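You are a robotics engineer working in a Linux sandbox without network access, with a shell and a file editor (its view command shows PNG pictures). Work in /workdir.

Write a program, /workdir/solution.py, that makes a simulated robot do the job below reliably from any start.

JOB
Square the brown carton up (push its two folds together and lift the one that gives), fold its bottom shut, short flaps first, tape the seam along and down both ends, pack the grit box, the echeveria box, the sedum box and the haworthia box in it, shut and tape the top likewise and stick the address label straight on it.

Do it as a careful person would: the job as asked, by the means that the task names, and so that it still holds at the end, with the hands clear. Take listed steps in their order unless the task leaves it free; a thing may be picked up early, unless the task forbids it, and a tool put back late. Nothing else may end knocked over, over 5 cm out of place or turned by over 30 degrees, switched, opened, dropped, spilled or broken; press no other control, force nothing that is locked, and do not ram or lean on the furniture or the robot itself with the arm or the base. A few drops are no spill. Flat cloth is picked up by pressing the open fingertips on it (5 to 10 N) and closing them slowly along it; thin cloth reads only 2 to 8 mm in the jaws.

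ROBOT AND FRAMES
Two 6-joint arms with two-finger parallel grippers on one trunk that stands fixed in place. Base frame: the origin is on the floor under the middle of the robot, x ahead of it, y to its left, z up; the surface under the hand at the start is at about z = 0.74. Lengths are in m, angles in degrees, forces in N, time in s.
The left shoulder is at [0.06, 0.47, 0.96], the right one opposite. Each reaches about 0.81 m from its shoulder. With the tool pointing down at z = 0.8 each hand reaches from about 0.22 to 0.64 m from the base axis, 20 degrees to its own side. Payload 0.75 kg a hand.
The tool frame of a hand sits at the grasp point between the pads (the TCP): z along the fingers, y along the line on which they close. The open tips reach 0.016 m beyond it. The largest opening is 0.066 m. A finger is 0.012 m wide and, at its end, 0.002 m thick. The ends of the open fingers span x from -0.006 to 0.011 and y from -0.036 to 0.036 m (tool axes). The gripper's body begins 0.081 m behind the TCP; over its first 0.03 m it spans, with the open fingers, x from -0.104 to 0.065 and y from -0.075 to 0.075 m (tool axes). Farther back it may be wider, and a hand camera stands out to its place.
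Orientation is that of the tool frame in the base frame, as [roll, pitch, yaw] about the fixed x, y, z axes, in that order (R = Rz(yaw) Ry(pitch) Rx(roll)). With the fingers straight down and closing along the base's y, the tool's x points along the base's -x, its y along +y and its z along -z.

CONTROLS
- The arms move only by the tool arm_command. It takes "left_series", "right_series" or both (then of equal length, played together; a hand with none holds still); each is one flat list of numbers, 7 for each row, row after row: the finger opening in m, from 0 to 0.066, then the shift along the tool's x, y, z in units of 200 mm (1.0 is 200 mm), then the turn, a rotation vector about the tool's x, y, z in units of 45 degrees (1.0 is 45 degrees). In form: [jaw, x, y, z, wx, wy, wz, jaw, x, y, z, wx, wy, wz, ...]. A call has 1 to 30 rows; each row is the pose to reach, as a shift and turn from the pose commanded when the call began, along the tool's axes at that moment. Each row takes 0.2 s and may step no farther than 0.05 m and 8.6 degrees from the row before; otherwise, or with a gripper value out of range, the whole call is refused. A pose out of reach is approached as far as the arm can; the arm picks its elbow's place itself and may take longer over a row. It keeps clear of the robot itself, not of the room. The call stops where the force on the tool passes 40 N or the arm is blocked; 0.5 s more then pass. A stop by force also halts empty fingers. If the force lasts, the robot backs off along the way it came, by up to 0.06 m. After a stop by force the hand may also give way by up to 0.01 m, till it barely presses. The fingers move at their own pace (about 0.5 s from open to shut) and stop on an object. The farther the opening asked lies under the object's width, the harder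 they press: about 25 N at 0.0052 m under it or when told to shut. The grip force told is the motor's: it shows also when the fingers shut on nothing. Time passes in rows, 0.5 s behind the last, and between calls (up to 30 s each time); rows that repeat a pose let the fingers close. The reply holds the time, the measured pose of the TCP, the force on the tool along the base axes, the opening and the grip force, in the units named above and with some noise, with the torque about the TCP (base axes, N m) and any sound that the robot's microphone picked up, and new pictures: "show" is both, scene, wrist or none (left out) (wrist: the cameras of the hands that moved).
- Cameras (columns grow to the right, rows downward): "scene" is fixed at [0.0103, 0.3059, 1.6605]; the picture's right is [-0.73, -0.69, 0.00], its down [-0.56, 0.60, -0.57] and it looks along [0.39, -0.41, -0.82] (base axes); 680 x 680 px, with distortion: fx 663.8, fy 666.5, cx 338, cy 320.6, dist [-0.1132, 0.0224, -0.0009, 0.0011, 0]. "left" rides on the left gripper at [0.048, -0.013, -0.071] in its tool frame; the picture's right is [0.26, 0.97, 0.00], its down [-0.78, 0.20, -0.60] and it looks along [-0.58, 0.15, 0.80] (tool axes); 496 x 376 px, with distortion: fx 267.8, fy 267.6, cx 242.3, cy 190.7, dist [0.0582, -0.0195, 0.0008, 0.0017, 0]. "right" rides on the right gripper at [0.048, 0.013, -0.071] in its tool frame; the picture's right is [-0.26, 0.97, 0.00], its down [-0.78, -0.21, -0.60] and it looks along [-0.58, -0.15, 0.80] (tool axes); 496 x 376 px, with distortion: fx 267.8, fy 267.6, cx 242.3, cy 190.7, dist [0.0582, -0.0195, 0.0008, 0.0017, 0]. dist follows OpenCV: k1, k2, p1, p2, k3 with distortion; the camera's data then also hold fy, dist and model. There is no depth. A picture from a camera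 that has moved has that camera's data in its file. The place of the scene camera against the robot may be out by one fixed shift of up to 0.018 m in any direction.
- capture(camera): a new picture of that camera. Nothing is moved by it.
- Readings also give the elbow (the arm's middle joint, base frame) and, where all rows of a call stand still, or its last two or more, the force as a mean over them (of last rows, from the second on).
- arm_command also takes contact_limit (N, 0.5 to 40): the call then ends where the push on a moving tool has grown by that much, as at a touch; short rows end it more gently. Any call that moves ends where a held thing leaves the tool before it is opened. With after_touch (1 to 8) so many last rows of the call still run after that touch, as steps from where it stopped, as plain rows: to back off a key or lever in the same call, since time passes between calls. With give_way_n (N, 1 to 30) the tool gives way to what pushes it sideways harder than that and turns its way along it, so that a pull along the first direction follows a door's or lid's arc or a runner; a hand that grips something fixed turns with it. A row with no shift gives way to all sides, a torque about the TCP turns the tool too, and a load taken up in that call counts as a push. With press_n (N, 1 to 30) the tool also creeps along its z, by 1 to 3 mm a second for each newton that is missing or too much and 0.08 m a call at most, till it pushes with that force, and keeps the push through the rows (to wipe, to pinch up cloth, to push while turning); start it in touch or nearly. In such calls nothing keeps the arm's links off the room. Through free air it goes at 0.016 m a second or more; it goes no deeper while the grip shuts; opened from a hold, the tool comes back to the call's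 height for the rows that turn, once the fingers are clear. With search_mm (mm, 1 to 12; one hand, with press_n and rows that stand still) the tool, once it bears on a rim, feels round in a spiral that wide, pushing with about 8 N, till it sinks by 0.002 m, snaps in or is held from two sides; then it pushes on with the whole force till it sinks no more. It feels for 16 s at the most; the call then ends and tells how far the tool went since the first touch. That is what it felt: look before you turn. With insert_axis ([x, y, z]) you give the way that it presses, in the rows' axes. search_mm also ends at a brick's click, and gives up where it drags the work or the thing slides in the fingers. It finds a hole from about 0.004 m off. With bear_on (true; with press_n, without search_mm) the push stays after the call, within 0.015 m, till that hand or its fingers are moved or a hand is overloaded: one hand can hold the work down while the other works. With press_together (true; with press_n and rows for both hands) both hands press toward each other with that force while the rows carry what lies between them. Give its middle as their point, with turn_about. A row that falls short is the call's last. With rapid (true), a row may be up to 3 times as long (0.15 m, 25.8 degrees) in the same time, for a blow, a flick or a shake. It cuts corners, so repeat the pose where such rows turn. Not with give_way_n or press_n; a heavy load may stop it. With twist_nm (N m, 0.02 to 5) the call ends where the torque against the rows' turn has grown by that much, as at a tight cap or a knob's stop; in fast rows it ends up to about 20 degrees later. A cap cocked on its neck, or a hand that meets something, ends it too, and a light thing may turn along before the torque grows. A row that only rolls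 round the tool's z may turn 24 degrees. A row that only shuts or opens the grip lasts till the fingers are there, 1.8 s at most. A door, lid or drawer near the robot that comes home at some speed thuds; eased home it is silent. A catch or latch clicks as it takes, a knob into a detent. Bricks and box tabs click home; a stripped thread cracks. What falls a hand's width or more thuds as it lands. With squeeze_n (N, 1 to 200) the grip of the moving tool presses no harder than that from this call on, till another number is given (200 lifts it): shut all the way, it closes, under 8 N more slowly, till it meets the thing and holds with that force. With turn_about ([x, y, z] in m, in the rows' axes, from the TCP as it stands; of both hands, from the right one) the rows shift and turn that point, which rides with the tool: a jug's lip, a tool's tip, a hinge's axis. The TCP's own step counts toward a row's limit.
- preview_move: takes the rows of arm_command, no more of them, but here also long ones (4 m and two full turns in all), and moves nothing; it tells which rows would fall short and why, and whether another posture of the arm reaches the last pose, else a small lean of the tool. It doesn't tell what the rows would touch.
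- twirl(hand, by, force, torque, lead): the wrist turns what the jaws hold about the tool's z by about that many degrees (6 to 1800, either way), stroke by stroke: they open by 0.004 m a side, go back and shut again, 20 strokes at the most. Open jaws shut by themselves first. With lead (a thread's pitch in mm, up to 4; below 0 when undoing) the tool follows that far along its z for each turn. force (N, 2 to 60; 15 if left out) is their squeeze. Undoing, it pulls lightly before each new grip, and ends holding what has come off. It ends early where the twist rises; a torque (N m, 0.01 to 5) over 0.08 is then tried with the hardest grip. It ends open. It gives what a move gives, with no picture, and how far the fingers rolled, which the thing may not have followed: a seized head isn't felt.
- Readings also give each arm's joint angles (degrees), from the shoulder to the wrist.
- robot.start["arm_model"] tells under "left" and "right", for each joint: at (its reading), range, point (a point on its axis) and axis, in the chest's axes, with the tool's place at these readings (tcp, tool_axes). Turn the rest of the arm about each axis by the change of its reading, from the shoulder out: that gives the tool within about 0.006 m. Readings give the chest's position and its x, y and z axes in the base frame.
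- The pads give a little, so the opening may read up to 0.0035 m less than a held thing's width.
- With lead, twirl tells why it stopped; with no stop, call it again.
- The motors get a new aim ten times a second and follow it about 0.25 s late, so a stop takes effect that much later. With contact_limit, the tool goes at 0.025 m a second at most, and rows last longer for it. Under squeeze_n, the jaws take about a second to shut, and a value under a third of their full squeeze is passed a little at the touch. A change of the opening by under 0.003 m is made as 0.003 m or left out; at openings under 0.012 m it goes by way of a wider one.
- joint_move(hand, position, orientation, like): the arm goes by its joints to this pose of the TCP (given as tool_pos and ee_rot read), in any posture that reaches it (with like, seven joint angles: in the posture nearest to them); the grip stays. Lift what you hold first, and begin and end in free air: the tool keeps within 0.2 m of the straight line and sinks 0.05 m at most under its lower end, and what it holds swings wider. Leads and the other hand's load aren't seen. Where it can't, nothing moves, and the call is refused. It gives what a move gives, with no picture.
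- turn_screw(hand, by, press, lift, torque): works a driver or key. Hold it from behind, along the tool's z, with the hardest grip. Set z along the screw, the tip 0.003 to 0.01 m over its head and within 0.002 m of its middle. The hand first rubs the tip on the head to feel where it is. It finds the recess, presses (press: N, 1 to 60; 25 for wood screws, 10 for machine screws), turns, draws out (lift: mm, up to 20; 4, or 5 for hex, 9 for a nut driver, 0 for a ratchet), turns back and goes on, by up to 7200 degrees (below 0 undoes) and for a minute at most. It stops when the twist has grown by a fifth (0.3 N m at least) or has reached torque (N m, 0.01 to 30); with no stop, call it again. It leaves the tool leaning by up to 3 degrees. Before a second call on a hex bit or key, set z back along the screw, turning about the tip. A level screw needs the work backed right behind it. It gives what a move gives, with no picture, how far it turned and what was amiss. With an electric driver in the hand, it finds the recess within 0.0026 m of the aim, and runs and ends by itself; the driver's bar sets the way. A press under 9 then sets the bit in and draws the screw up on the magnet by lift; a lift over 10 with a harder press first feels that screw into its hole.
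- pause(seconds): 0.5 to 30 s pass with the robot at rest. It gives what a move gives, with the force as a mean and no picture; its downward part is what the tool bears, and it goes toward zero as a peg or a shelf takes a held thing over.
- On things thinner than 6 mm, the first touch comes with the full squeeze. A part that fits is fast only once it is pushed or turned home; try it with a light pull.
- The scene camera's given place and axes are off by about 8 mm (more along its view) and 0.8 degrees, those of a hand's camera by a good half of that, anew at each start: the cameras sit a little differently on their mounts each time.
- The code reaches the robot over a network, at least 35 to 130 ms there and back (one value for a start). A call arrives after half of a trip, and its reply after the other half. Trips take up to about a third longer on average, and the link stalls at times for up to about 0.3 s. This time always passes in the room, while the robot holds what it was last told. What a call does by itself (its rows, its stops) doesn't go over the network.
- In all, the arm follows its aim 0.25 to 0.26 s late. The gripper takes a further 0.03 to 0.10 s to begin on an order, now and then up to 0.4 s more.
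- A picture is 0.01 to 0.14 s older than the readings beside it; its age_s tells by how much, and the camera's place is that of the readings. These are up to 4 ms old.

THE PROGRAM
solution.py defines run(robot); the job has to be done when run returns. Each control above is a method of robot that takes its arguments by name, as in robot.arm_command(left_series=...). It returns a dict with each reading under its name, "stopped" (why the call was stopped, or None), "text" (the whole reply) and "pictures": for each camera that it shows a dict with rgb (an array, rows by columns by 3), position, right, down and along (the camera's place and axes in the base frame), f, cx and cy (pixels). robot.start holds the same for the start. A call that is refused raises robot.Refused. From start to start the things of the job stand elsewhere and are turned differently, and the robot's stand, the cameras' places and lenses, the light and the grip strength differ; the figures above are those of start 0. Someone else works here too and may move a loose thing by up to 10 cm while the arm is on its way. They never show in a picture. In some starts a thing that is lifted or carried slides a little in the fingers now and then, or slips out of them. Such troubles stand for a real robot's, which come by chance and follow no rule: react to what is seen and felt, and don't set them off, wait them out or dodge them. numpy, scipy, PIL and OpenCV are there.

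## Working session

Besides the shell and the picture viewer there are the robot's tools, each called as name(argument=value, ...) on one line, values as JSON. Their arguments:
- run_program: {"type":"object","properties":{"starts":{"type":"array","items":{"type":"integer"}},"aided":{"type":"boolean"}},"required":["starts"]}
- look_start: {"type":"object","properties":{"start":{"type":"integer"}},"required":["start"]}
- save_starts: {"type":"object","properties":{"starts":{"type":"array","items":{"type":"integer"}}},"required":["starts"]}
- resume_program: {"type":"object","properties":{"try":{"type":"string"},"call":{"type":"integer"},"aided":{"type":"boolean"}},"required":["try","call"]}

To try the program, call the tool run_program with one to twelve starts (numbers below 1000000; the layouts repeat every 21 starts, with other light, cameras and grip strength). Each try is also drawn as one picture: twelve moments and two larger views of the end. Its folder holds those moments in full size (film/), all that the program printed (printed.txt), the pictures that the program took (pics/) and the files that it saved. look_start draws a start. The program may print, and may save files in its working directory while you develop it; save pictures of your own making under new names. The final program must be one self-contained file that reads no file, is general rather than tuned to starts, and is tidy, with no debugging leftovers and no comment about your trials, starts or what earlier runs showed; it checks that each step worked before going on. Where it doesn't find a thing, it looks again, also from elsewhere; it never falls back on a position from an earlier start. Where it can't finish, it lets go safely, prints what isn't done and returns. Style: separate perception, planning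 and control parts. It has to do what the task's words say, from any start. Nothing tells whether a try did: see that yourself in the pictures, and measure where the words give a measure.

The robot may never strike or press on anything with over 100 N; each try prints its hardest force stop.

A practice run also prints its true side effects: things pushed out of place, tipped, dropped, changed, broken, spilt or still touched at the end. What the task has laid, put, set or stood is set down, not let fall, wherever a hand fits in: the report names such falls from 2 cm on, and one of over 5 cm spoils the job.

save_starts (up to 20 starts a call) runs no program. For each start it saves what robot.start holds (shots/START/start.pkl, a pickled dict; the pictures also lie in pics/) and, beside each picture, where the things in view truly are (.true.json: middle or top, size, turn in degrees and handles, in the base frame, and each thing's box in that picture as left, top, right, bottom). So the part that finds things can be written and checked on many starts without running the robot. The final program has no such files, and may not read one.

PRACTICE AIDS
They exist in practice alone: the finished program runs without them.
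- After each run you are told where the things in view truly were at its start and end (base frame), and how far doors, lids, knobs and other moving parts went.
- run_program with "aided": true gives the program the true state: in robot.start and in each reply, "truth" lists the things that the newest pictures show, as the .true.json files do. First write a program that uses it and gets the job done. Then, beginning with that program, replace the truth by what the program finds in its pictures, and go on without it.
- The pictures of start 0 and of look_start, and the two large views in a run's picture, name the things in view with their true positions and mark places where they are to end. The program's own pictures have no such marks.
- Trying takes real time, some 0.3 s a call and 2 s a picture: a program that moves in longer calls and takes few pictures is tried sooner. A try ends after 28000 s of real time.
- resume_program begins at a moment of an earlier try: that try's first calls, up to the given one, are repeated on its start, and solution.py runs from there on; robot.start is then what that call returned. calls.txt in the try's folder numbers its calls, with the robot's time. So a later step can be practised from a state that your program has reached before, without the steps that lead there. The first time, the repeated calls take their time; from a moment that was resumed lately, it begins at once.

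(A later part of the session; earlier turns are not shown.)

```bash
cd /workdir && cat src/0_head.py src/1_geometry.py src/2a_camera.py
```

```text
"""Erect a flat carton, tape its bottom, pack four boxes, tape its top and label it.

Lengths are in m, angles in degrees, forces in N; places are in the base frame.
The file has five parts: geometry, perception, planning, control and the job.
"""
import itertools
import math
from dataclasses import dataclass, field, replace
from functools import lru_cache

import cv2
import numpy as np
from scipy.optimize import least_squares
from scipy.spatial.distance import cdist
from scipy.spatial.transform import Rotation

HANDS = ("left", "right")
OTHER = {"left": "right", "right": "left"}
TABLE = 0.74
OPEN = 0.066
TIP = 0.016


class Failure(Exception):
    """A step that could not be done."""
# ----------------------------------------------------------------------------
# Geometry and arm kinematics
# ----------------------------------------------------------------------------

def vec(*values):
    return np.array(values, float)


UP = vec(0, 0, 1)


def norm(v):
    return float(np.linalg.norm(v))


def unit(v):
    v = np.asarray(v, float)
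    return v / np.linalg.norm(v, axis=-1, keepdims=True)


def sin(a):
    return math.sin(math.radians(a))


def cos(a):
    return math.cos(math.radians(a))


def wrap(a, period=360):
    return (a + period / 2) % period - period / 2


def heading(v):
    return math.degrees(math.atan2(v[1], v[0]))


def rx(a):
    return np.array([[1, 0, 0], [0, cos(a), -sin(a)], [0, sin(a), cos(a)]])


def ry(a):
    return np.array([[cos(a), 0, sin(a)], [0, 1, 0], [-sin(a), 0, cos(a)]])


def rz(a):
    return np.array([[cos(a), -sin(a), 0], [sin(a), cos(a), 0], [0, 0, 1]])


def turn_of(R):
    return np.degrees(Rotation.from_matrix(R).as_rotvec())


def turned(v):
    return Rotation.from_rotvec(np.radians(v)).as_matrix()


def aim(yaw, lean, roll=0):
    """Tool pointing down, its tip leaned toward the azimuth `yaw`, rolled about itself."""
    return rz(yaw) @ ry(180 - lean) @ rz(roll)


def frame(z, y):
    """Axes with the given z, and y as near to the given y as can be."""
    z = unit(z)
    y = unit(y - z * np.dot(y, z))
    return np.column_stack([np.cross(y, z), y, z])


SIDE = {"left": -1, "right": 1}
SHOULDER = {"left": vec(0.06, 0.47, 0.96), "right": vec(0.06, -0.47, 0.96)}
UPPER_ARM, FOREARM, HAND, ARM_BEND = 0.30594, 0.3, 0.2, 11.31
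JOINT_LOW = vec(-175, -104, 16, -175, -105, -175)
JOINT_HIGH = vec(175, 70, 178, 175, 126, 175)


def forward(hand, q):
    """TCP, tool axes, elbow and wrist for the six joint angles."""
    side = SIDE[hand]
    base = rz(side * q[0])
    elbow = SHOULDER[hand] + base @ ry(q[1] + ARM_BEND)[:, 2] * UPPER_ARM
    fore = base @ ry(q[1] + q[2])
    wrist = elbow + fore[:, 2] * FOREARM
    R = fore @ rz(side * q[3]) @ ry(q[4]) @ rz(side * q[5])
    return wrist + R[:, 2] * HAND, R, elbow, wrist


def joint_axes(hand, q):
    """Direction of each joint's axis and a point on it."""
    side = SIDE[hand]
    _, R, elbow, wrist = forward(hand, q)
    base = rz(side * q[0])
    fore = base @ ry(q[1] + q[2])
    axes = [side * UP, base[:, 1], base[:, 1], side * fore[:, 2],
            (fore @ rz(side * q[3]))[:, 1], side * R[:, 2]]
    return np.array(axes), np.array([SHOULDER[hand]] * 2 + [elbow] + [wrist] * 3)


def inverse(hand, p, R, flipped=False):
    """Joint angles for a tool pose with either bend of the wrist; None if out of reach."""
    side = SIDE[hand]
    w = p - R[:, 2] * HAND - SHOULDER[hand]
    c = (w @ w - UPPER_ARM ** 2 - FOREARM ** 2) / (2 * UPPER_ARM * FOREARM)
    if c > 1:
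        return None
    bend = math.acos(max(c, -1))
    lift = (math.atan2(math.hypot(w[0], w[1]), w[2])
            - math.atan2(FOREARM * math.sin(bend), UPPER_ARM + FOREARM * math.cos(bend)))
    yaw, q2, q3 = heading(w), math.degrees(lift) - ARM_BEND, math.degrees(bend) + ARM_BEND
    M = (rz(yaw) @ ry(q2 + q3)).T @ R
    q4, q6 = heading(M[:, 2]), heading((-M[2, 0], M[2, 1]))
    q5 = math.degrees(math.acos(min(1, max(-1, M[2, 2]))))
    if flipped:
        q4, q5, q6 = wrap(q4 + 180), -q5, wrap(q6 + 180)
    return vec(side * yaw, q2, q3, side * q4, q5, side * q6)


def inverse_near(hand, p, R, near):
    """The joint angles that continue from `near` without a jump."""
    q = inverse(hand, p, R)
    if q is None:
        return None
    other = q * vec(1, 1, 1, 1, -1, 1) + vec(0, 0, 0, 180, 0, 180)
    return min((near + wrap(k - near) for k in (q, other)), key=lambda k: np.abs(k - near).sum())


def joint_margin(q):
    return -math.inf if q is None else float(min((q - JOINT_LOW).min(), (JOINT_HIGH - q).min()))


@dataclass
class Block:
    """A box in space: its middle, its axes and its three edge lengths."""
    centre: np.ndarray
    R: np.ndarray
    size: np.ndarray

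    @property
    def yaw(self):
        return heading(self.R[:, 0])

    def at(self, *local):
        return self.centre + self.R @ vec(*local)

    def corners(self):
        signs = np.array(list(itertools.product((-0.5, 0.5), repeat=3)))
        return self.centre + (signs * self.size) @ self.R.T

    def distance(self, points):
        """Signed distance of each point from the box."""
        d = np.abs((points - self.centre) @ self.R) - self.size / 2
        return np.linalg.norm(np.maximum(d, 0), axis=-1) + np.minimum(d.max(-1), 0)


@dataclass
class Goal:
    """A pose of the TCP, the opening of the fingers and the force to push with there."""
    p: np.ndarray
    R: np.ndarray
    jaw: float = None
    push: np.ndarray = field(default_factory=lambda: np.zeros(3))

    def shifted(self, shift, **changes):
        return replace(self, p=self.p + shift, **changes)

    @property
    def tip(self):
        return self.p + self.R[:, 2] * TIP


def tip_goal(tip, R, jaw=None, push=(0, 0, 0)):
    """The goal that puts the middle between the fingertips at `tip`."""
    return Goal(tip - R[:, 2] * TIP, R, jaw, vec(*push))
# ----------------------------------------------------------------------------
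# Perception: cameras and self-calibration
# ----------------------------------------------------------------------------

class View:
    """One picture with its lens and its place; `p` and `R` hold the calibrated place."""

    def __init__(self, name, picture, joints=None):
        self.name, self.joints, self.rgb = name, joints, np.asarray(picture["rgb"])
        u, _, vt = np.linalg.svd(np.array([picture[k] for k in ("right", "down", "along")], float))
        self.told = np.array(picture["position"], float), u @ vt
        self.p, self.R = self.told
        self.K = np.array([[picture["f"], 0, picture["cx"]],
                           [0, picture.get("fy", picture["f"]), picture["cy"]], [0, 0, 1.0]])
        self.dist = np.array(picture.get("dist", [0] * 5), float)
        self.free = np.ones(self.rgb.shape[:2], bool)

    def project(self, points):
        local = (np.asarray(points, float) - self.p) @ self.R.T
        x, y = np.moveaxis(local[..., :2] / np.maximum(local[..., 2:], 1e-4), -1, 0)
        k1, k2, p1, p2, k3 = self.dist
        r2 = np.minimum(x * x + y * y, 2.5)
        gain = 1 + r2 * (k1 + r2 * (k2 + r2 * k3))
        u = x * gain + 2 * p1 * x * y + p2 * (r2 + 2 * x * x)
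        v = y * gain + p1 * (r2 + 2 * y * y) + 2 * p2 * x * y
        return np.stack([self.K[0, 0] * u + self.K[0, 2], self.K[1, 1] * v + self.K[1, 2]], -1)

    def bearings(self, pixels):
        """Unit rays in the camera's axes."""
        pixels = np.asarray(pixels, float)
        flat = cv2.undistortPoints(pixels.reshape(-1, 1, 2), self.K, self.dist).reshape(-1, 2)
        return unit(np.c_[flat, np.ones(len(flat))]).reshape(pixels.shape[:-1] + (3,))

    def on_plane(self, pixels, z):
        rays = self.bearings(pixels) @ self.R
        return self.p + rays * ((z - self.p[2]) / rays[..., 2])[..., None]

    def sees(self, pixels):
        """Whether these pixels lie in the picture and are not hidden by the robot."""
        rows, columns = self.free.shape
        u, v = pixels[..., 0], pixels[..., 1]
        inside = (u > 1) & (u < columns - 2) & (v > 1) & (v < rows - 2)
        return inside & self.free[np.clip(v, 0, rows - 1).round().astype(int),
                                  np.clip(u, 0, columns - 1).round().astype(int)]

    def sample(self, pixels, image=None):
        """Interpolated values of the picture at a two-dimensional array of pixels."""
        pixels = np.clip(pixels, -1e4, 1e4).astype(np.float32)
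        return cv2.remap(self.rgb if image is None else image, pixels[..., 0], pixels[..., 1],
                         cv2.INTER_LINEAR, borderMode=cv2.BORDER_REPLICATE)


class Calibration:
    """The offsets of the joint readings and of the cameras' mounts.

    They are found by a bundle adjustment over features that several pictures share.
    """
    SLOTS = {"left": slice(6, 12), "right": slice(18, 24), "scene": slice(24, 30)}
    JOINTS = {"left": slice(0, 6), "right": slice(12, 18)}
    SPREAD = np.r_[np.tile([1.0, 0.3, 0.3, 3, 3, 3, 0.004, 0.004, 0.004, 0.25, 0.25, 0.25], 2),
                   [0.012] * 3, [0.8] * 3]

    def __init__(self):
        self.x = np.zeros(30)
        self.covariance = np.diag(self.SPREAD ** 2)
        self.landmarks = np.zeros((0, 3))

    def offsets(self, hand):
        return self.x[self.JOINTS[hand]]

    def place(self, view):
        """Give the view its true place; returns how that place varies with the unknowns."""
        p, R = view.told
        axes = np.eye(3)
        slope = np.zeros((6, 30))
        if view.name != "scene":
            q = view.joints + self.offsets(view.name)
            tcp_told, axes_told = forward(view.name, view.joints)[:2]
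            tcp, axes = forward(view.name, q)[:2]
            change = axes @ axes_told.T
            p, R = tcp + change @ (p - tcp_told), R @ change.T
            directions, points = joint_axes(view.name, q)
            slope[:, self.JOINTS[view.name]] = np.radians(
                np.c_[np.cross(directions, p - points), directions].T)
        mount = self.x[self.SLOTS[view.name]]
        view.p, view.R = p + axes @ mount[:3], R @ turned(axes @ mount[3:]).T
        slope[:, self.SLOTS[view.name]] = np.kron(np.diag([1, math.radians(1)]), axes)
        return slope

    def tool_spread(self, hand, q):
        """Standard error of the TCP's place at these joint angles."""
        directions, points = joint_axes(hand, q)
        slope = np.radians(np.cross(directions, forward(hand, q)[0] - points)).T
        block = self.covariance[self.JOINTS[hand], self.JOINTS[hand]]
        return math.sqrt(np.trace(slope @ block @ slope.T))

    def solve(self, views):
        marks = [find_features(view) for view in views]
        pairs = {(a, b): match_features(marks[a][1], marks[b][1])
                 for a in range(len(views)) for b in range(a)}
        for tolerance in (0.06, 0.01, 0.003):
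            for view in views:
                self.place(view)
            tracks = link_features(views, marks, pairs, tolerance)
            if len(tracks) < 30:
                return
            self.adjust(views, marks, tracks, coarse=tolerance > 0.005)

    def adjust(self, views, marks, tracks, coarse):
        seen_by = np.array([v for track in tracks for v, _ in track])
        point_of = np.array([k for k, track in enumerate(tracks) for _ in track])
        bearings = np.array([marks[v][0][i] for track in tracks for v, i in track])
        across = unit(np.cross(bearings, [0, 1, 0]))
        focal = np.array([views[v].K[0, 0] for v in seen_by])
        gauge = np.stack([across, np.cross(bearings, across)], 1) * focal[:, None, None]

        def per_point(values):
            total = np.zeros((len(tracks),) + values.shape[1:])
            np.add.at(total, point_of, values)
            return total

        points = None
        for step in range(14):
            slopes = np.array([self.place(view) for view in views])[seen_by]
            origins = np.array([view.p for view in views])[seen_by]
            planes = gauge @ np.array([view.R for view in views])[seen_by]
            if points is None:
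                normal = planes.transpose(0, 2, 1) @ planes
                points = np.linalg.solve(per_point(normal) + np.eye(3),
                                         per_point(normal @ origins[..., None]))[..., 0]
            rays = points[point_of] - origins
            depth = np.linalg.norm(rays, axis=1)[:, None, None]
            rays = unit(rays)[:, None, :]
            error = (planes * rays).sum(2, keepdims=True)
            miss = np.linalg.norm(error[..., 0], axis=1)
            weight = 1 / (1 + (miss / max(0.8, 30 * coarse * 0.6 ** step)) ** 2)[:, None, None]
            by_point = (planes - error * rays) / depth
            by_unknown = np.concatenate([-by_point, np.cross(planes, rays)], 2) @ slopes
            wp, wu = ((j * weight).transpose(0, 2, 1) for j in (by_point, by_unknown))
            soft = np.linalg.inv(per_point(wp @ by_point) + 100 * np.eye(3))
            link, pull = per_point(wu @ by_point), per_point(wp @ error)
            self.covariance = np.linalg.inv(
                (wu @ by_unknown).sum(0) - (link @ soft @ link.transpose(0, 2, 1)).sum(0)
                + np.diag(self.SPREAD ** -2))
            change = -self.covariance @ (((wu @ error).sum(0) - (link @ soft @ pull).sum(0))[:, 0]
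                                         + self.x / self.SPREAD ** 2)
            self.x = self.x + change
            points = points - (soft @ (pull + link.transpose(0, 2, 1) @ change[:, None]))[..., 0]
        sure = (per_point(1.0 * (miss < 1)) >= 3) & (np.trace(soft, axis1=1, axis2=2) < 0.004 ** 2)
        self.landmarks = points[sure]
        for view in views:
            self.place(view)


def find_features(view):
    """Bearings and descriptors of the picture's SIFT features."""
    sift = cv2.SIFT_create(contrastThreshold=0.015, enable_precise_upscale=True)
    keys, looks = sift.detectAndCompute(cv2.cvtColor(view.rgb, cv2.COLOR_RGB2GRAY),
                                        view.free.astype(np.uint8))
    if len(keys) < 2:
        return np.zeros((0, 3)), np.zeros((0, 128))
    return (view.bearings([key.pt for key in keys]),
            np.sqrt(looks / (looks.sum(1, keepdims=True) + 1e-9)))


def match_features(a, b):
    if min(len(a), len(b)) < 2:
        return np.zeros(0, int), np.zeros(0, int)
    likeness = a @ b.T
    mine, best = np.arange(len(a)), likeness.argmax(1)
    apart = np.sqrt(np.maximum(2 - 2 * np.partition(likeness, -2, axis=1)[:, -2:], 0))
    good = (likeness.argmax(0)[best] == mine) & (apart[:, 1] < 0.8 * apart[:, 0])
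    return mine[good], best[good]


def link_features(views, marks, pairs, tolerance):
    """Chain the matches whose rays meet in the room into tracks of (view, feature)."""
    parent = {}

    def root(key):
        while parent.setdefault(key, key) != key:
            key = parent[key]
        return key

    for (a, b), (i, j) in pairs.items():
        ray_a, ray_b = marks[a][0][i] @ views[a].R, marks[b][0][j] @ views[b].R
        base = views[b].p - views[a].p
        c = (ray_a * ray_b).sum(1)
        s = (ray_a @ base - c * (ray_b @ base)) / np.maximum(1 - c * c, 1e-9)
        t = s * c - ray_b @ base
        gap = np.linalg.norm(ray_a * s[:, None] - base - ray_b * t[:, None], axis=1)
        good = (np.minimum(s, t) > 0.08) & (np.maximum(s, t) < 2) & (gap < tolerance * (s + t))
        i, j = i[good], j[good]
        if tolerance > 0.02 and len(i) >= 10:
            flat = [m[:, :2] / m[:, 2:] for m in (marks[a][0][i], marks[b][0][j])]
            fits = cv2.findEssentialMat(*flat, np.eye(3), cv2.RANSAC, 0.999, 0.004)[1]
            fits = np.zeros(len(i), bool) if fits is None else fits.ravel() > 0
            i, j = i[fits], j[fits]
        if len(i) >= (10 if tolerance > 0.02 else 4):
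            for x, y in zip(i, j):
                parent[root((a, x))] = root((b, y))
    tracks = {}
    for key in list(parent):
        tracks.setdefault(root(key), []).append(key)
    return [t for t in tracks.values() if len({v for v, _ in t}) > 0.8 * len(t)]
```

```bash
cd /workdir && cat src/3a_body.py src/4_control.py
```

```text
# ----------------------------------------------------------------------------
# Planning: the robot's shape, clearances and postures
# ----------------------------------------------------------------------------

def finger_points(jaw, side, depths=(0, 0.015, 0.035, 0.055, 0.075, 0.095)):
    """Points on the edges of one wedge-shaped finger, in the tool's axes."""
    return np.array([(0.0025 + sx * (0.006 + 0.305 * min(d, 0.075)),
                      side * (jaw / 2 + across), TIP - d)
                     for d in depths for sx in (-1, 1)
                     for across in (0.07 * d, 0.002 + 0.384 * min(d, 0.08))])


def grid_points(xs, ys, zs):
    return np.array(list(itertools.product(xs, ys, zs)), float)


RAIL = grid_points((-0.035, 0.015), np.linspace(-0.072, 0.072, 7), (-0.081, -0.115))
HOUSING = np.array([(x, y, z) for x, z in ((-0.064, -0.113), (-0.083, -0.104), (-0.102, -0.095),
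                                           (-0.118, -0.122), (-0.08, -0.145))
                    for y in (-0.022, 0, 0.022)])
LENS = grid_points((0.04, 0.066), (-0.024, 0.024), (-0.078, -0.1))


PLATFORM = Block(vec(-0.12, 0, 0.8), np.eye(3), vec(0.6, 1.24, 0.066))
SWEEP = np.radians(vec(0.55, 0.55, 0.45, 0.18, 0.22, 0.08))


@lru_cache
def gripper_points(jaw):
    return np.vstack([finger_points(jaw, -1), finger_points(jaw, 1), RAIL, HOUSING, LENS])


def body_spheres(hand, q, jaw):
    """Centres and radii of spheres that outline an arm and its gripper."""
    tcp, R, elbow, wrist = forward(hand, q)
    hard = gripper_points(round(jaw, 3))
    links = np.vstack([np.linspace(tcp - 0.135 * R[:, 2], wrist, 3),
                       np.linspace(wrist, elbow, 8)[1:],
                       np.linspace(elbow, SHOULDER[hand], 6)[1:-1]])
    return (np.vstack([tcp + hard @ R.T, links]),
            np.r_[np.zeros(len(hard)), np.full(len(links), 0.04)])


class Room:
    """What one arm has to keep clear of: blocks, the table and the spheres of the other arm."""

    def __init__(self, blocks, spheres=None):
        blocks = [PLATFORM, *blocks]
        self.centres = np.array([block.centre for block in blocks])[:, None]
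        self.axes = np.array([block.R for block in blocks])
        self.halves = np.array([block.size for block in blocks])[:, None] / 2
        self.spheres = spheres

    def gap(self, points, radii, table=True):
        d = np.abs((points - self.centres) @ self.axes) - self.halves
        gaps = (np.linalg.norm(np.maximum(d, 0), axis=-1) + np.minimum(d.max(-1), 0)).min(0)
        if table:
            gaps = np.minimum(gaps, points[:, 2] - TABLE)
        if self.spheres is not None:
            gaps = np.minimum(gaps, (cdist(points, self.spheres[0]) - self.spheres[1]).min(1) - 0.015)
        return float((gaps - radii).min())


def follow(hand, goals, flipped):
    """Joint angles along the goals, beginning with the given bend of the wrist; None if the
    arm cannot follow them."""
    path = [inverse(hand, goals[0].p, goals[0].R, flipped)]
    for goal in densified(goals)[1:]:
        if path[-1] is None:
            return None
        path.append(inverse_near(hand, goal.p, goal.R, path[-1]))
    return None if path[-1] is None else np.array(path)


def ease(path):
    """How comfortable a joint path is: degrees left to the limits and to the straight wrist."""
    if path is None:
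        return -math.inf
    return min(min(joint_margin(q) for q in path) - 5, np.abs(path[:, 4]).min() - 6)


def best_posture(hand, goals):
    """The first joint angles of the easier way to follow the goals, and its ease."""
    paths = [follow(hand, goals, flipped) for flipped in (False, True)]
    path = max(paths, key=lambda path: min(ease(path), 20))
    return (None if path is None else path[0]), ease(path)


def steps_between(a, b, shift, turn):
    return max(1, math.ceil(norm(b.p - a.p) / shift - 1e-6),
               math.ceil(norm(turn_of(a.R.T @ b.R)) / turn - 1e-6))


def between(a, b, count):
    """`count` evenly spaced goals from just after a up to b."""
    turn = turn_of(a.R.T @ b.R)
    return [Goal(a.p + (b.p - a.p) * t, a.R @ turned(turn * t), b.jaw,
                 a.push + (b.push - a.push) * t) for t in np.arange(1, count + 1) / count]


def densified(goals, shift=0.03, turn=10):
    out = [goals[0]]
    for a, b in zip(goals, goals[1:]):
        out += between(a, b, steps_between(a, b, shift, turn))
    return out


def find_way(start, end, gap, margin=0.025):
    """Joint angles that lead from start to end in straight legs, with `gap(q)` over the margin
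    but for the ends; None if none are found. Two random trees grow toward each other."""
    ends = [(q, gap(q) - 0.002) for q in (start, end)]
    rng = np.random.default_rng(0)

    def is_free(a, b):
        for q in np.linspace(a, b, 2 + int(np.abs((b - a) * SWEEP).sum() / 0.02))[:0:-1]:
            if gap(q) < min(margin, *(g + 0.1 * np.abs((q - e) * SWEEP).sum() for e, g in ends)):
                return False
        return True

    def grow(tree, target):
        nodes = np.array([branch[-1] for branch in tree])
        branch = tree[int(np.abs((nodes - target) * SWEEP).sum(1).argmin())]
        for q in np.linspace(branch[-1], target,
                             2 + int(np.abs((target - branch[-1]) * SWEEP).sum() / 0.12))[1:]:
            if not is_free(branch[-1], q):
                return branch, False
            branch = branch + [q]
            tree.append(branch)
        return branch, True

    if is_free(start, end):
        return [end]
    trees = [[[start]], [[end]]]
    for attempt in range(400):
        k = attempt % 2
        target = (start + (end - start) * rng.random() - vec(0, 15, 0, 0, 0, 0)
                  + rng.normal(size=6) * vec(15, 20, 20, 20, 20, 20) * (1 + attempt / 150))
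        mine, _ = grow(trees[k], np.clip(target, JOINT_LOW + 6, JOINT_HIGH - 6))
        other, met = grow(trees[1 - k], mine[-1])
        if met:
            way, legs = (mine + other[-2::-1])[::1 - 2 * k], []
            while len(way) > 1:
                way = way[next((i for i in range(len(way) - 1, 1, -1) if is_free(way[0], way[i])),
                               1):]
                legs.append(way[0])
            return legs
    return None


def hide_robot(view, q, jaw):
    """Mark the pixels of a view that the arms cover."""
    covered = np.zeros(view.free.shape, np.uint8)

    def cover(points):
        local = (points - view.p) @ view.R.T
        shown = local[:, 2] > np.maximum(0.004, 0.62 * np.hypot(local[:, 0], local[:, 1]))
        if shown.sum() > 2:
            cv2.fillConvexPoly(covered, cv2.convexHull(view.project(points[shown]).astype(int)), 1)

    ball = unit(grid_points((-1, 0.01, 1), (-1, 0.01, 1), (-1, 0.01, 1)))
    for hand in HANDS:
        tcp, R, elbow, wrist = forward(hand, q[hand])
        parts = []
        for side in (-1, 1):
            edges = finger_points(jaw[hand], side, np.linspace(0, 0.095, 20)).reshape(-1, 4, 3)
            parts.append(np.linspace(edges[:, :, None], edges[:, None], 8).reshape(-1, 3))
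        if hand != view.name:
            parts += [RAIL, HOUSING, LENS]
            for a, b, radius in ((tcp - 0.125 * R[:, 2], wrist, 0.045), (wrist, elbow, 0.045),
                                 (elbow, SHOULDER[hand], 0.055)):
                cover((np.linspace(a, b, 6)[:, None] + radius * ball).reshape(-1, 3))
        for part in parts:
            cover(tcp + part @ R.T)
    view.free = cv2.dilate(covered, np.ones((7, 7) if view.name == "scene" else (15, 15))) == 0
# ----------------------------------------------------------------------------
# Control
# ----------------------------------------------------------------------------

STIFFNESS = np.radians(vec(70, 200, 100, 15, 60, 8))
FRICTION_LAG = vec(0.2, 0.52, 0.35, 0.12, 0.11, 0.2)
SAG = vec(0, 0.17, 0.13, 0.7, 0.45, 0.9)
ROW_TIME = 0.2
NO_LOAD = (0.0, np.zeros(3), vec(0, 0, TIP))


def joint_torques(hand, q, force, point):
    axes, points = joint_axes(hand, q)
    return (axes * np.cross(point - points, force)).sum(1)


def gravity_torques(hand, q):
    _, R, elbow, wrist = forward(hand, q)
    links = ((7.8, 0.3 * SHOULDER[hand] + 0.7 * elbow, 2), (7.2, 0.4 * elbow + 0.6 * wrist, 4),
             (7.8, wrist + R @ vec(-0.012, 0, 0.085), 6))
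    return sum(joint_torques(hand, q, -weight * UP, centre) * (np.arange(6) < joints)
               for weight, centre, joints in links)


@dataclass
class ArmState:
    goal: Goal          # where the tool truly is to be
    q: np.ndarray       # the true joint angles for that
    sent: Goal          # the pose that the robot was last told
    drift: np.ndarray   # which way each joint last moved, from -1 to 1


class Arms:
    """Moves the arms to true poses, making up for offsets, sag, friction and softness."""

    def __init__(self, robot, calibration):
        self.robot, self.calibration = robot, calibration
        self.reading = dict(robot.start)
        self.load = {hand: None for hand in HANDS}
        self.state = {}
        for hand in HANDS:
            self.state[hand] = ArmState(None, None, self.read_pose(hand, OPEN), np.zeros(6))
            self.rest_here(hand)

    def call(self, name, **arguments):
        reply = getattr(self.robot, name)(**arguments)
        self.reading.update(reply)
        return reply

    def read_joints(self, hand):
        return np.delete(np.array(self.reading[hand + "_joint angles"], float), 2)

    def read_pose(self, hand, jaw=None):
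        R = Rotation.from_euler("xyz", self.reading[hand + "_ee_rot"], degrees=True).as_matrix()
        return Goal(np.array(self.reading[hand + "_tool_pos"], float), R, jaw)

    def joints(self, hand):
        return self.read_joints(hand) + self.calibration.offsets(hand)

    def pose(self, hand):
        """Where the tool truly is."""
        return Goal(*forward(hand, self.joints(hand))[:2], self.state[hand].sent.jaw)

    def goal(self, hand):
        return self.state[hand].goal

    def opening(self, hand):
        return self.reading[hand + "_grip_width"]

    def force(self, hand):
        return np.array(self.reading[hand + "_force"], float)

    def rest_here(self, hand):
        self.state[hand].goal, self.state[hand].q = self.pose(hand), self.joints(hand)

    def view(self, name, picture=None):
        """A new picture, placed by the calibration and with the arms marked in it."""
        if picture is None:
            picture = self.call("capture", camera=name)["pictures"][name]
        view = View(name, picture, None if name == "scene" else self.read_joints(name))
        self.calibration.place(view)
        hide_robot(view, {h: self.joints(h) for h in HANDS}, {h: self.opening(h) for h in HANDS})
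        return view

    def pause(self, seconds):
        self.call("pause", seconds=seconds)

    def order(self, hand, q, push, drift):
        """The joint angles to ask for, so that the joints come to q."""
        tcp, R = forward(hand, q)[:2]
        weight, centre, point = self.load[hand] or NO_LOAD
        torque = (joint_torques(hand, q, push, tcp + R @ point)
                  + joint_torques(hand, q, weight * UP, tcp + R @ centre))
        return (q - self.calibration.offsets(hand) - SAG * gravity_torques(hand, q)
                + FRICTION_LAG * drift + torque / STIFFNESS)

    def swing(self, hand, q):
        """Go to these joint angles through free air."""
        state = self.state[hand]
        drift = np.clip(state.drift + (q - state.q) / FRICTION_LAG, -1, 1)
        asked = self.order(hand, q, np.zeros(3), drift)
        p, R = forward(hand, asked)[:2]
        try:
            reply = self.call("joint_move", hand=hand, position=p.tolist(),
                              orientation=Rotation.from_matrix(R).as_euler("xyz", True).tolist(),
                              like=np.insert(asked, 2, 0).tolist())
        except self.robot.Refused:
            return False
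        jaw = state.sent.jaw
        if reply["stopped"] or np.abs(self.joints(hand) - q).max() > 8:
            state.sent = self.read_pose(hand, jaw)
            self.rest_here(hand)
            return False
        self.state[hand] = ArmState(Goal(*forward(hand, q)[:2], jaw), q, Goal(p, R, jaw), drift)
        return True

    def spheres(self, hand, q=None):
        return body_spheres(hand, self.state[hand].q if q is None else q, self.state[hand].sent.jaw)

    def travel(self, hand, q, blocks):
        """Go to these joint angles, round the blocks and the other arm."""
        room = Room(blocks, self.spheres(OTHER[hand]))
        legs = find_way(self.state[hand].q, q, lambda q: room.gap(*self.spheres(hand, q)))
        if legs is None:
            raise Failure(f"the {hand} arm finds no free way")
        for leg in legs:
            start = self.state[hand].q
            for stop in np.linspace(start, leg, 2 + int(np.abs((leg - start) * SWEEP).sum() / 0.6))[1:]:
                if not self.swing(hand, stop):
                    raise Failure(f"the {hand} arm was stopped on its way")

    def move(self, speed=0.15, spin=35, hold=1, options=None, **ways):
        """Lead the hands through their goals, together; False if they were stopped."""
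        ways = {hand: way if isinstance(way, list) else [way] for hand, way in ways.items()}
        goals = {hand: [self.goal(hand)] for hand in ways}
        for k in range(max(map(len, ways.values()))):
            legs = {hand: (goals[hand][-1], way[min(k, len(way) - 1)])
                    for hand, way in ways.items()}
            count = max(steps_between(a, b, speed * ROW_TIME, spin * ROW_TIME)
                        for a, b in legs.values())
            for hand, (a, b) in legs.items():
                goals[hand] += between(a, b if b.jaw is not None else replace(b, jaw=a.jaw), count)
        states = {hand: self.states_for(hand, way[1:] + way[-1:] * hold)
                  for hand, way in goals.items()}
        rows = self.rows_for(states)
        size = math.ceil(len(rows) / math.ceil(len(rows) / 30))
        return all(self.play(rows[k:k + size], options or {}) for k in range(0, len(rows), size))

    def states_for(self, hand, goals):
        states = [self.state[hand]]
        for goal in goals:
            last = states[-1]
            q = inverse_near(hand, goal.p, goal.R, last.q)
            if joint_margin(q) < -4:
                raise Failure(f"the {hand} arm cannot reach {np.round(goal.p, 3)}")
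            drift = np.clip(last.drift + (q - last.q) / FRICTION_LAG, -1, 1)
            asked = np.clip(self.order(hand, q, goal.push, drift), JOINT_LOW + 1, JOINT_HIGH - 1)
            states.append(ArmState(goal, q, Goal(*forward(hand, asked)[:2], goal.jaw), drift))
        return states

    @staticmethod
    def rows_for(states):
        """One state of each moving arm a row; steps that are too long are divided."""
        rows = []
        for k in range(1, len(next(iter(states.values())))):
            count = max(steps_between(s[k - 1].sent, s[k].sent, 0.047, 8.2)
                        for s in states.values())
            parts = {hand: between(s[k - 1].sent, s[k].sent, count) for hand, s in states.items()}
            rows += [{hand: replace(states[hand][k], sent=parts[hand][i]) for hand in states}
                     for i in range(count)]
        return rows

    def play(self, rows, options):
        arguments = dict(options)
        for hand in rows[0]:
            start = self.state[hand].sent
            arguments[hand + "_series"] = [
                float(value) for sent in (row[hand].sent for row in rows)
                for value in (sent.jaw, *((sent.p - start.p) @ start.R / 0.2),
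                              *(turn_of(start.R.T @ sent.R) / 45))]
        reply = self.call("arm_command", **arguments)
        finished = not reply["stopped"] and not any("out of reach" in key for key in reply)
        for hand in rows[0]:
            way = [self.state[hand].sent] + [row[hand].sent for row in rows]
            self.state[hand] = rows[-1][hand]
            if not finished:
                here = self.read_pose(hand, way[-1].jaw)
                if "row's line" in (reply["stopped"] or ""):
                    here = replace(min(densified(way, 0.0005, 0.2),
                                       key=lambda sent: norm(sent.p - here.p)), jaw=here.jaw)
                self.state[hand].sent = here
                self.rest_here(hand)
        return finished

    def shift(self, hand, shift, **how):
        return self.move(**{hand: self.goal(hand).shifted(shift, push=np.zeros(3))}, **how)

    def grip(self, hand, jaw, squeeze=None, rows=3):
        options = {} if squeeze is None else {"squeeze_n": squeeze}
        self.move(**{hand: replace(self.goal(hand), jaw=jaw)}, hold=rows, options=options)
        return self.opening(hand)
```

```bash
cd /workdir && cat dev/harness.py tmp/ops.py; cat go; cat dev/build.py dev/dry.py dev/lib.py
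```

```text
import pickle as _pk, types as _ty, sys as _sys, copyreg as _cr
np.set_printoptions(precision=4, suppress=True, linewidth=170)
_G = globals()
class _P(_pk.Pickler):
    def persistent_id(s, o):
        if o is DEV.robot: return 'robot'
        if isinstance(o, type) and _G.get(o.__name__) is o and o.__module__ == Goal.__module__: return 'cls:' + o.__name__
class _U(_pk.Unpickler):
    def persistent_load(s, k): return DEV.robot if k == 'robot' else _G[k[4:]]
DEV = _ty.SimpleNamespace(robot=None, n=0, truth={}, root=None, mem={})
def dev_save():
    with open('st_%d.pkl' % DEV.n, 'wb') as f: _P(f).dump((DEV.root, DEV.truth, DEV.mem))
def dev_load(robot, run, n):
    DEV.robot = robot; DEV.n = n
    DEV.root, DEV.truth, DEV.mem = _U(open('/workdir/runs/%s/st_%d.pkl' % (run, n), 'rb')).load(); return DEV.root
def dev_note(r):
    for t in r.get('truth') or []: DEV.truth[t['name'].replace('brown carton ', '')] = dict(t, n=DEV.n)
_call = Arms.call
def _dev_call(self, name, **kw):
    if DEV.root is not None: dev_save()
    try: r = _call(self, name, **kw)
    except Exception as e: print('   REFUSED', name, str(e)[:200]); raise
    DEV.n += 1; dev_note(r); self.reading.pop('pictures', None); self.reading.pop('truth', None)
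    odd = {k: x for k, x in r.items() if k not in ('text', 'truth', 'pictures', 'time', 'taken') and x is not None and not k.startswith(('left_', 'right_', 'chest', 'left joints', 'right joints', 'stops so', 'stopped in'))}
    if odd: print('   call', DEV.n, str(odd)[:150])
    return r
Arms.call = _dev_call
def from_old(robot, run, n):
    """take over a state of the first exploration scripts (start 13)"""
    st = _pk.load(open('/workdir/runs/%s/st_%d.pkl' % (run, n), 'rb')); DEV.robot = robot; DEV.n = n; DEV.truth = st['truth']
    cal = Calibration(); cal.x = _pk.load(open('/workdir/tmp/cal13.pkl', 'rb'))
    a = Arms(_ty.SimpleNamespace(start=st['last']), cal); a.robot = robot
    for h in HANDS: a.state[h].sent = Goal(*st['cmd'][h]); a.rest_here(h)
    DEV.root = a; return a
def tube():
    t = DEV.truth; L, R_ = vec(*t['left wall']['centre']), vec(*t['right wall']['centre'])
    X = unit(R_ - L); Z = -vec(*t['left wall']['axis']); Z = unit(Z - X * (Z @ X))
    return (L + R_) / 2, np.column_stack([X, np.cross(Z, X), Z])
def flaps(which=''):
    return ' '.join('%s=%d%s' % (''.join(w[0] for w in k.split()), round(t['now']), '' if DEV.n - t.get('n', 0) < 1 else '?') for k, t in sorted(DEV.truth.items()) if 'now' in t and (which in k or k == 'left wall'))
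def tell(a, tag='', hands=HANDS, which=''):
    c, K = tube()
    print(DEV.n, tag, *['%s e%s F%s' % (h[0].upper(), np.round((a.pose(h).p - a.goal(h).p) * 1000).astype(int), np.round(a.force(h)).astype(int)) for h in hands], np.round(c, 3), 'yaw %.0f Z%s' % (heading(K[:, 0]), np.round(K[:, 2], 2)), flaps(which))
def blocks(skip=()):
    c, K = tube(); B = [Block(c, K, vec(0.225, 0.155, 0.25)), Block(vec(0.85, -0.25, 0.85), np.eye(3), vec(0.3, 0.7, 0.3))]
    return B + [Block(vec(*t['centre']), rz(t['yaw']), vec(*t['size'])) for k, t in DEV.truth.items() if 'size' in t and 'centre' in t and 'carton' not in k and k not in skip]
def reach(a, h, goals):
    q, e = best_posture(h, goals); print('   reach', h, np.round(q) if q is not None else None, round(e, 1)); assert e > -8; a.travel(h, q, blocks())
def run(robot):
    try: trial(robot)
    finally:
        if DEV.root is not None: dev_save()
def stand(a, c, K, goal_xy, goal_yaw, depth=0.017, log=lambda t: None, sgn=1):
    """K: X long, Z from the mouth into the tube, Y down"""
    h = 'right'; dyaw = wrap(goal_yaw - heading(K[:, 0]))
    def hand(c, K, s, jaw, back=0, tilt=0):
        return tip_goal(c + K @ vec(0, -0.075, -0.048 + depth - back), K @ rx(-tilt) @ frame(vec(0, 0, 1), vec(0, s, 0)), jaw)
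    section = [(y, z) for y in (-0.078, 0.078) for z in (-0.123, 0.123)]
    def on_way(t, lift):
        Ki = rz(dyaw * t) @ K @ rx(-90 * t); ci = c + (vec(*goal_xy, 0) - c) * t; ci[2] = TABLE + lift - min((Ki @ vec(0, *q))[2] for q in section); return ci, Ki
    def plan(s):
        pre = [hand(c, K, s, 0.05, 0.105, 25).shifted(UP * 0.08), hand(c, K, s, 0.05, 0.105, 25), hand(c, K, s, 0.05, 0.05, 15), hand(c, K, s, 0.03, 0.02), hand(c, K, s, 0.03)]
        return pre, [hand(*on_way(i / 12, 0.02), s, 0.0) for i in range(13)]
    for s in (1, -1): print(s, best_posture(h, sum(plan(s), [])))
    s = max((1, -1), key=lambda s: best_posture(h, sum(plan(s), []))[1]); pre, way = plan(s)
    reach(a, h, pre + way)
    a.move(right=pre[1:], speed=0.08); log('at'); a.view('right')
    print('width', a.grip(h, 0.0)); log('pinched')
    a.move(right=way[:1], speed=0.05); log('lift'); a.view('scene')
    a.move(right=way[1:7], speed=0.08, spin=25); log('half'); a.view('scene')
    a.move(right=way[7:], speed=0.08, spin=25); log('turned')
    a.move(right=hand(*on_way(1, 0), s, 0.0), speed=0.03); log('down')
    a.grip(h, 0.03); log('open')
    a.shift(h, UP * 0.11, speed=0.1); log('free')
def rim(top=0.171):
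    c, K = tube(); S = rz(heading(K[:, 0]) if abs(wrap(heading(K[:, 0]) + 80)) < 90 else heading(K[:, 0]) + 180)
    return vec(c[0], c[1], TABLE + top), S
def pick_roll(h, make, rolls):
    return max((make(r) for r in rolls), key=lambda w: best_posture(h, w)[1])
def short_flaps(a, o, S, most=137, r=0.04, lean=18, wait=1, F=4, log=lambda t: None):
    yaw = heading(S[:, 0]); sg = {'left': -1, 'right': 1}
    def g(h, roll, th, out=0.0, f=0):
        s = sg[h]; t = 0.004 + out; n = S @ vec(s * cos(th), 0, sin(th)); rr = max(r, 0.062 - th / 90 * 0.025); R = aim(yaw + 90 + 90 * s, lean, roll)
        return tip_goal(o + S @ vec(s * (0.1075 - rr * sin(th)), 0, rr * cos(th)) + t * n - 0.005 * R[:, 0], R, 0.0, -f * n)
    def make(h, roll):
        w = [g(h, roll, 0, 0.025)] + [g(h, roll, th, 0, F * min(1, th / 45)) for th in np.linspace(0, most, 10)]
        return [w[0].shifted(S[:, 0] * sg[h] * 0.05 + UP * 0.03)] + w + [g(h, roll, 75, 0.01), g(h, roll, 60, 0.02)]
    ways = {h: pick_roll(h, lambda roll: make(h, roll), (90, -90)) for h in HANDS}
    for h in HANDS: a.grip(h, 0, rows=1); reach(a, h, ways[h])
    a.move(**{h: ways[h][1] for h in HANDS}); log('beside')
    a.move(**{h: ways[h][2:7] for h in HANDS}, speed=0.06); a.view('scene'); log('half')
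    a.move(**{h: ways[h][7:-2] for h in HANDS}, speed=0.06); a.view('scene'); log('in'); a.pause(wait)
    a.move(**{h: ways[h][-2:] for h in HANDS}, speed=0.04)
    a.move(**{h: a.goal(h).shifted(UP * 0.04 + S[:, 0] * sg[h] * 0.07) for h in HANDS}); a.view('scene'); log('free')
def long_flaps(a, o, S, most=90, lean=45, F=4, far='right', log=lambda t: None):
    yaw = heading(S[:, 0]); sg = {'left': -1, 'right': 1}
    def g(h, roll, th, out=0.0, f=0):
        s = 1 if h == far else -1; n = S @ vec(0, s * cos(th), sin(th)); rr = 0.058 - th / 90 * 0.008; t = 0.0055 + 0.004 * cos(th) + out
        return tip_goal(o + S @ vec(-sg[h] * 0.012 * cos(th), s * (0.0735 - rr * sin(th)), rr * cos(th)) + t * n, aim(yaw + 90 + 90 * sg[h], lean, roll), 0.0, -f * n)
    def make(h, roll):
        w = [g(h, roll, 0, 0.03)] + [g(h, roll, th, 0, F * min(1, th / 45)) for th in np.linspace(0, most, 9)]
        return [w[0].shifted(S[:, 0] * sg[h] * 0.03 + UP * 0.06)] + w + [g(h, roll, 60, 0.005), g(h, roll, 35, 0.015)]
    ways = {h: pick_roll(h, lambda roll: make(h, roll), (0, 180)) for h in HANDS}
    for h in HANDS: reach(a, h, ways[h])
    a.move(**{h: ways[h][1] for h in HANDS}); log('beside')
    a.move(**{h: ways[h][2:5] for h in HANDS}, speed=0.05); a.view('scene'); log('third')
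    a.move(**{h: ways[h][5:7] for h in HANDS}, speed=0.05); a.view('scene'); log('half')
    a.move(**{h: ways[h][7:-2] for h in HANDS}, speed=0.05); a.view('scene'); log('in'); a.pause(12)
    a.move(**{h: ways[h][-2:] for h in HANDS}, speed=0.04)
    a.move(**{h: a.goal(h).shifted(UP * 0.04 + S[:, 0] * sg[h] * 0.1) for h in HANDS}); a.view('scene'); log('free')
ROLLER = vec(0.1415, -0.0505, 0)
def gun_in_tool(a, tag=''):
    g = DEV.truth['red tape gun']; P = a.pose('right'); c, h = ((vec(*x) - P.p) @ P.R for x in (g['centre'], g['handles'][0]))
    u = unit(c - h); z = unit(np.cross(u, vec(0, DEV.mem.get('ysign', 1), 0))); T = np.column_stack([u, np.cross(z, u), z]) @ rz(-10.3)
    print(DEV.n, tag, 'fresh' if g['n'] == DEV.n else 'OLD', 'lam %.1f inplane %.1f' % (math.degrees(math.atan2(T[2, 0], abs(T[0, 0]))), math.degrees(math.asin(T[1, 0]))), 'tcp in gun', np.round(-c @ T * 1000), 'roller in tool', np.round((c + T @ ROLLER) * 1000), 'e', np.round((P.p - a.goal('right').p) * 1000), 'turn', np.round(turn_of(a.goal('right').R.T @ P.R), 1), 'w %.4f' % a.opening('right'))
    if g['n'] == DEV.n: DEV.mem['gun'] = (c + T @ ROLLER, T)
def gun_goal(roller, S, pitch, push=(0, 0, 0)):
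    """pitch > 0: handle toward -X (the way of travel)"""
    r, T = DEV.mem['gun']; G = S @ ry(-pitch) @ np.column_stack([vec(0, 0, -1), vec(1, 0, 0), vec(0, -1, 0)]); R = G @ T.T
    push = vec(*push); g = Goal(roller - R @ r, R, 0.0, push); g.at = r
    return g
def take_gun(a, lam=48, roll=180, xh=-0.046):
    g = DEV.truth['red tape gun']; C = vec(*g['centre']); A = rz(g['yaw']); DEV.mem['gun0'] = (C, A); DEV.mem['ysign'] = -1 if roll else 1
    G = Goal(C + A @ vec(xh, -0.017, -0.002), aim(g['yaw'], lam, roll), 0.045)
    a.grip('right', 0.045, rows=1); reach(a, 'right', [G.shifted(UP * 0.09), G, G.shifted(UP * 0.2)])
    a.move(right=G, speed=0.08); a.grip('right', 0.0, rows=5); a.view('right'); gun_in_tool(a, 'shut')
    a.load['right'] = (3.3, (C + A @ vec(0.03, 0, 0) - G.p) @ G.R, (C + A @ ROLLER - G.p) @ G.R)
    a.move(right=G.shifted(UP * 0.06, jaw=0.0), speed=0.03); a.view('right'); gun_in_tool(a, 'up')
    T = aim(0, lam + 9, roll).T; DEV.mem.setdefault('gun', (T @ (ROLLER - vec(xh, -0.017, 0)), T))
    p = vec(0.36, -0.48, 1.0); y = g['yaw']
    a.move(right=[G.shifted(UP * 0.15, jaw=0.0), Goal(p, aim(y, 0, roll))], speed=0.1)
    if roll:
        k = 1 if a.state['right'].q[5] > 0 else -1
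        a.move(right=[Goal(p, aim(y, 0, k * 90)), Goal(p, aim(y, 0, 0))], spin=40)
def gun_way(S, *steps):
    out = []
    for (p0, k0, f0), (p1, k1, f1) in zip(steps, steps[1:]):
        n = max(1, int(abs(k1 - k0) / 6)); f0, f1 = vec(*f0), vec(*f1)
        out += [gun_goal(p0 + (p1 - p0) * t, S, k0 + (k1 - k0) * t, f0 + (f1 - f0) * t) for t in np.arange(1, n + 1) / n]
    return out
O = (0, 0, 0)
def hold_flaps(a, o, S, x, F=10, lean=45, roll=0):
    g = tip_goal(o + S @ vec(x, 0, 0.006), aim(heading(S[:, 0]), lean, roll), OPEN)
    a.grip('left', OPEN, rows=1); reach(a, 'left', [g.shifted(UP * 0.09), g])
    a.move(left=[g.shifted(UP * 0.045), g.shifted(UP * 0.01, push=-4 * UP), g.shifted(0, push=-F * UP)], speed=0.05)
def roller(a, o, S):
    P = a.pose('right'); return np.round((P.p + P.R @ DEV.mem['gun'][0] - o) @ S * 1000)
#!/bin/sh
cd /workdir && python3 dev/build.py dev/harness.py tmp/ops.py tmp/e.py && python3 dev/dry.py 2>&1 | tail -${1:-12}
import glob, sys
def source(): return '\n\n'.join(open(f).read().rstrip('\n') + '\n' for f in sorted(glob.glob('/workdir/src/*.py')))
if __name__ == '__main__':
    text = source()
    for extra in sys.argv[1:]: text += '\n\n' + open(extra).read()
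    open('/workdir/solution.py', 'w').write(text); compile(text, 'solution.py', 'exec')
"""run solution.py against an ideal mock robot (catches errors and reach failures)"""
import runpy, os, sys, pickle, numpy as np, io, contextlib
from scipy.spatial.transform import Rotation
os.makedirs('/tmp/dry', exist_ok=True); os.chdir('/tmp/dry')
G = runpy.run_path('/workdir/solution.py'); G = G['run'].__globals__
START = pickle.load(open('/workdir/shots/13/start.pkl', 'rb'))
class Mock:
    class Refused(Exception): pass
    start = START
    def arms(s):
        r = G['DEV'].root; return getattr(r, 'arms', r)
    def out(s, h, p, R, jaw, near):
        q = G['inverse_near'](h, p, R, near)
        if q is None: print('   MOCK: out of reach', h, p); q = near
        return {h + '_tool_pos': list(p), h + '_ee_rot': list(Rotation.from_matrix(R).as_euler('xyz', True)), h + '_joint angles': list(np.insert(q, 2, 0)), h + '_grip_width': jaw}
    def arm_command(s, **k):
        r = {'stopped': None}; a = s.arms()
        for h in ('left', 'right'):
            if h + '_series' in k:
                rows = np.reshape(k[h + '_series'], (-1, 7)); st = a.state[h].sent; q = a.read_joints(h); assert len(rows) <= 30
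                for row in rows:
                    p, R = st.p + st.R @ row[1:4] * 0.2, st.R @ G['turned'](row[4:] * 45); o = s.out(h, p, R, row[0], q); q = np.delete(o[h + '_joint angles'], 2)
                r.update(o)
        return r
    def joint_move(s, hand, position, orientation, like):
        return dict(s.out(hand, np.array(position), Rotation.from_euler('xyz', orientation, True).as_matrix(), s.arms().opening(hand), np.delete(like, 2)), stopped=None)
    def capture(s, camera): return {'pictures': START['pictures'], 'stopped': None}
    def pause(s, seconds): return {'stopped': None}
G['tell'] = lambda *a, **k: None; G['dev_save'] = lambda: None
G['run'](Mock()); print('dry run ok, calls up to', G['DEV'].n)
import sys; sys.path.insert(0, '/workdir/dev')
import build as _b
exec(compile(_b.source(), 'all_src', 'exec'))
np.set_printoptions(precision=4, suppress=True, linewidth=190)
```

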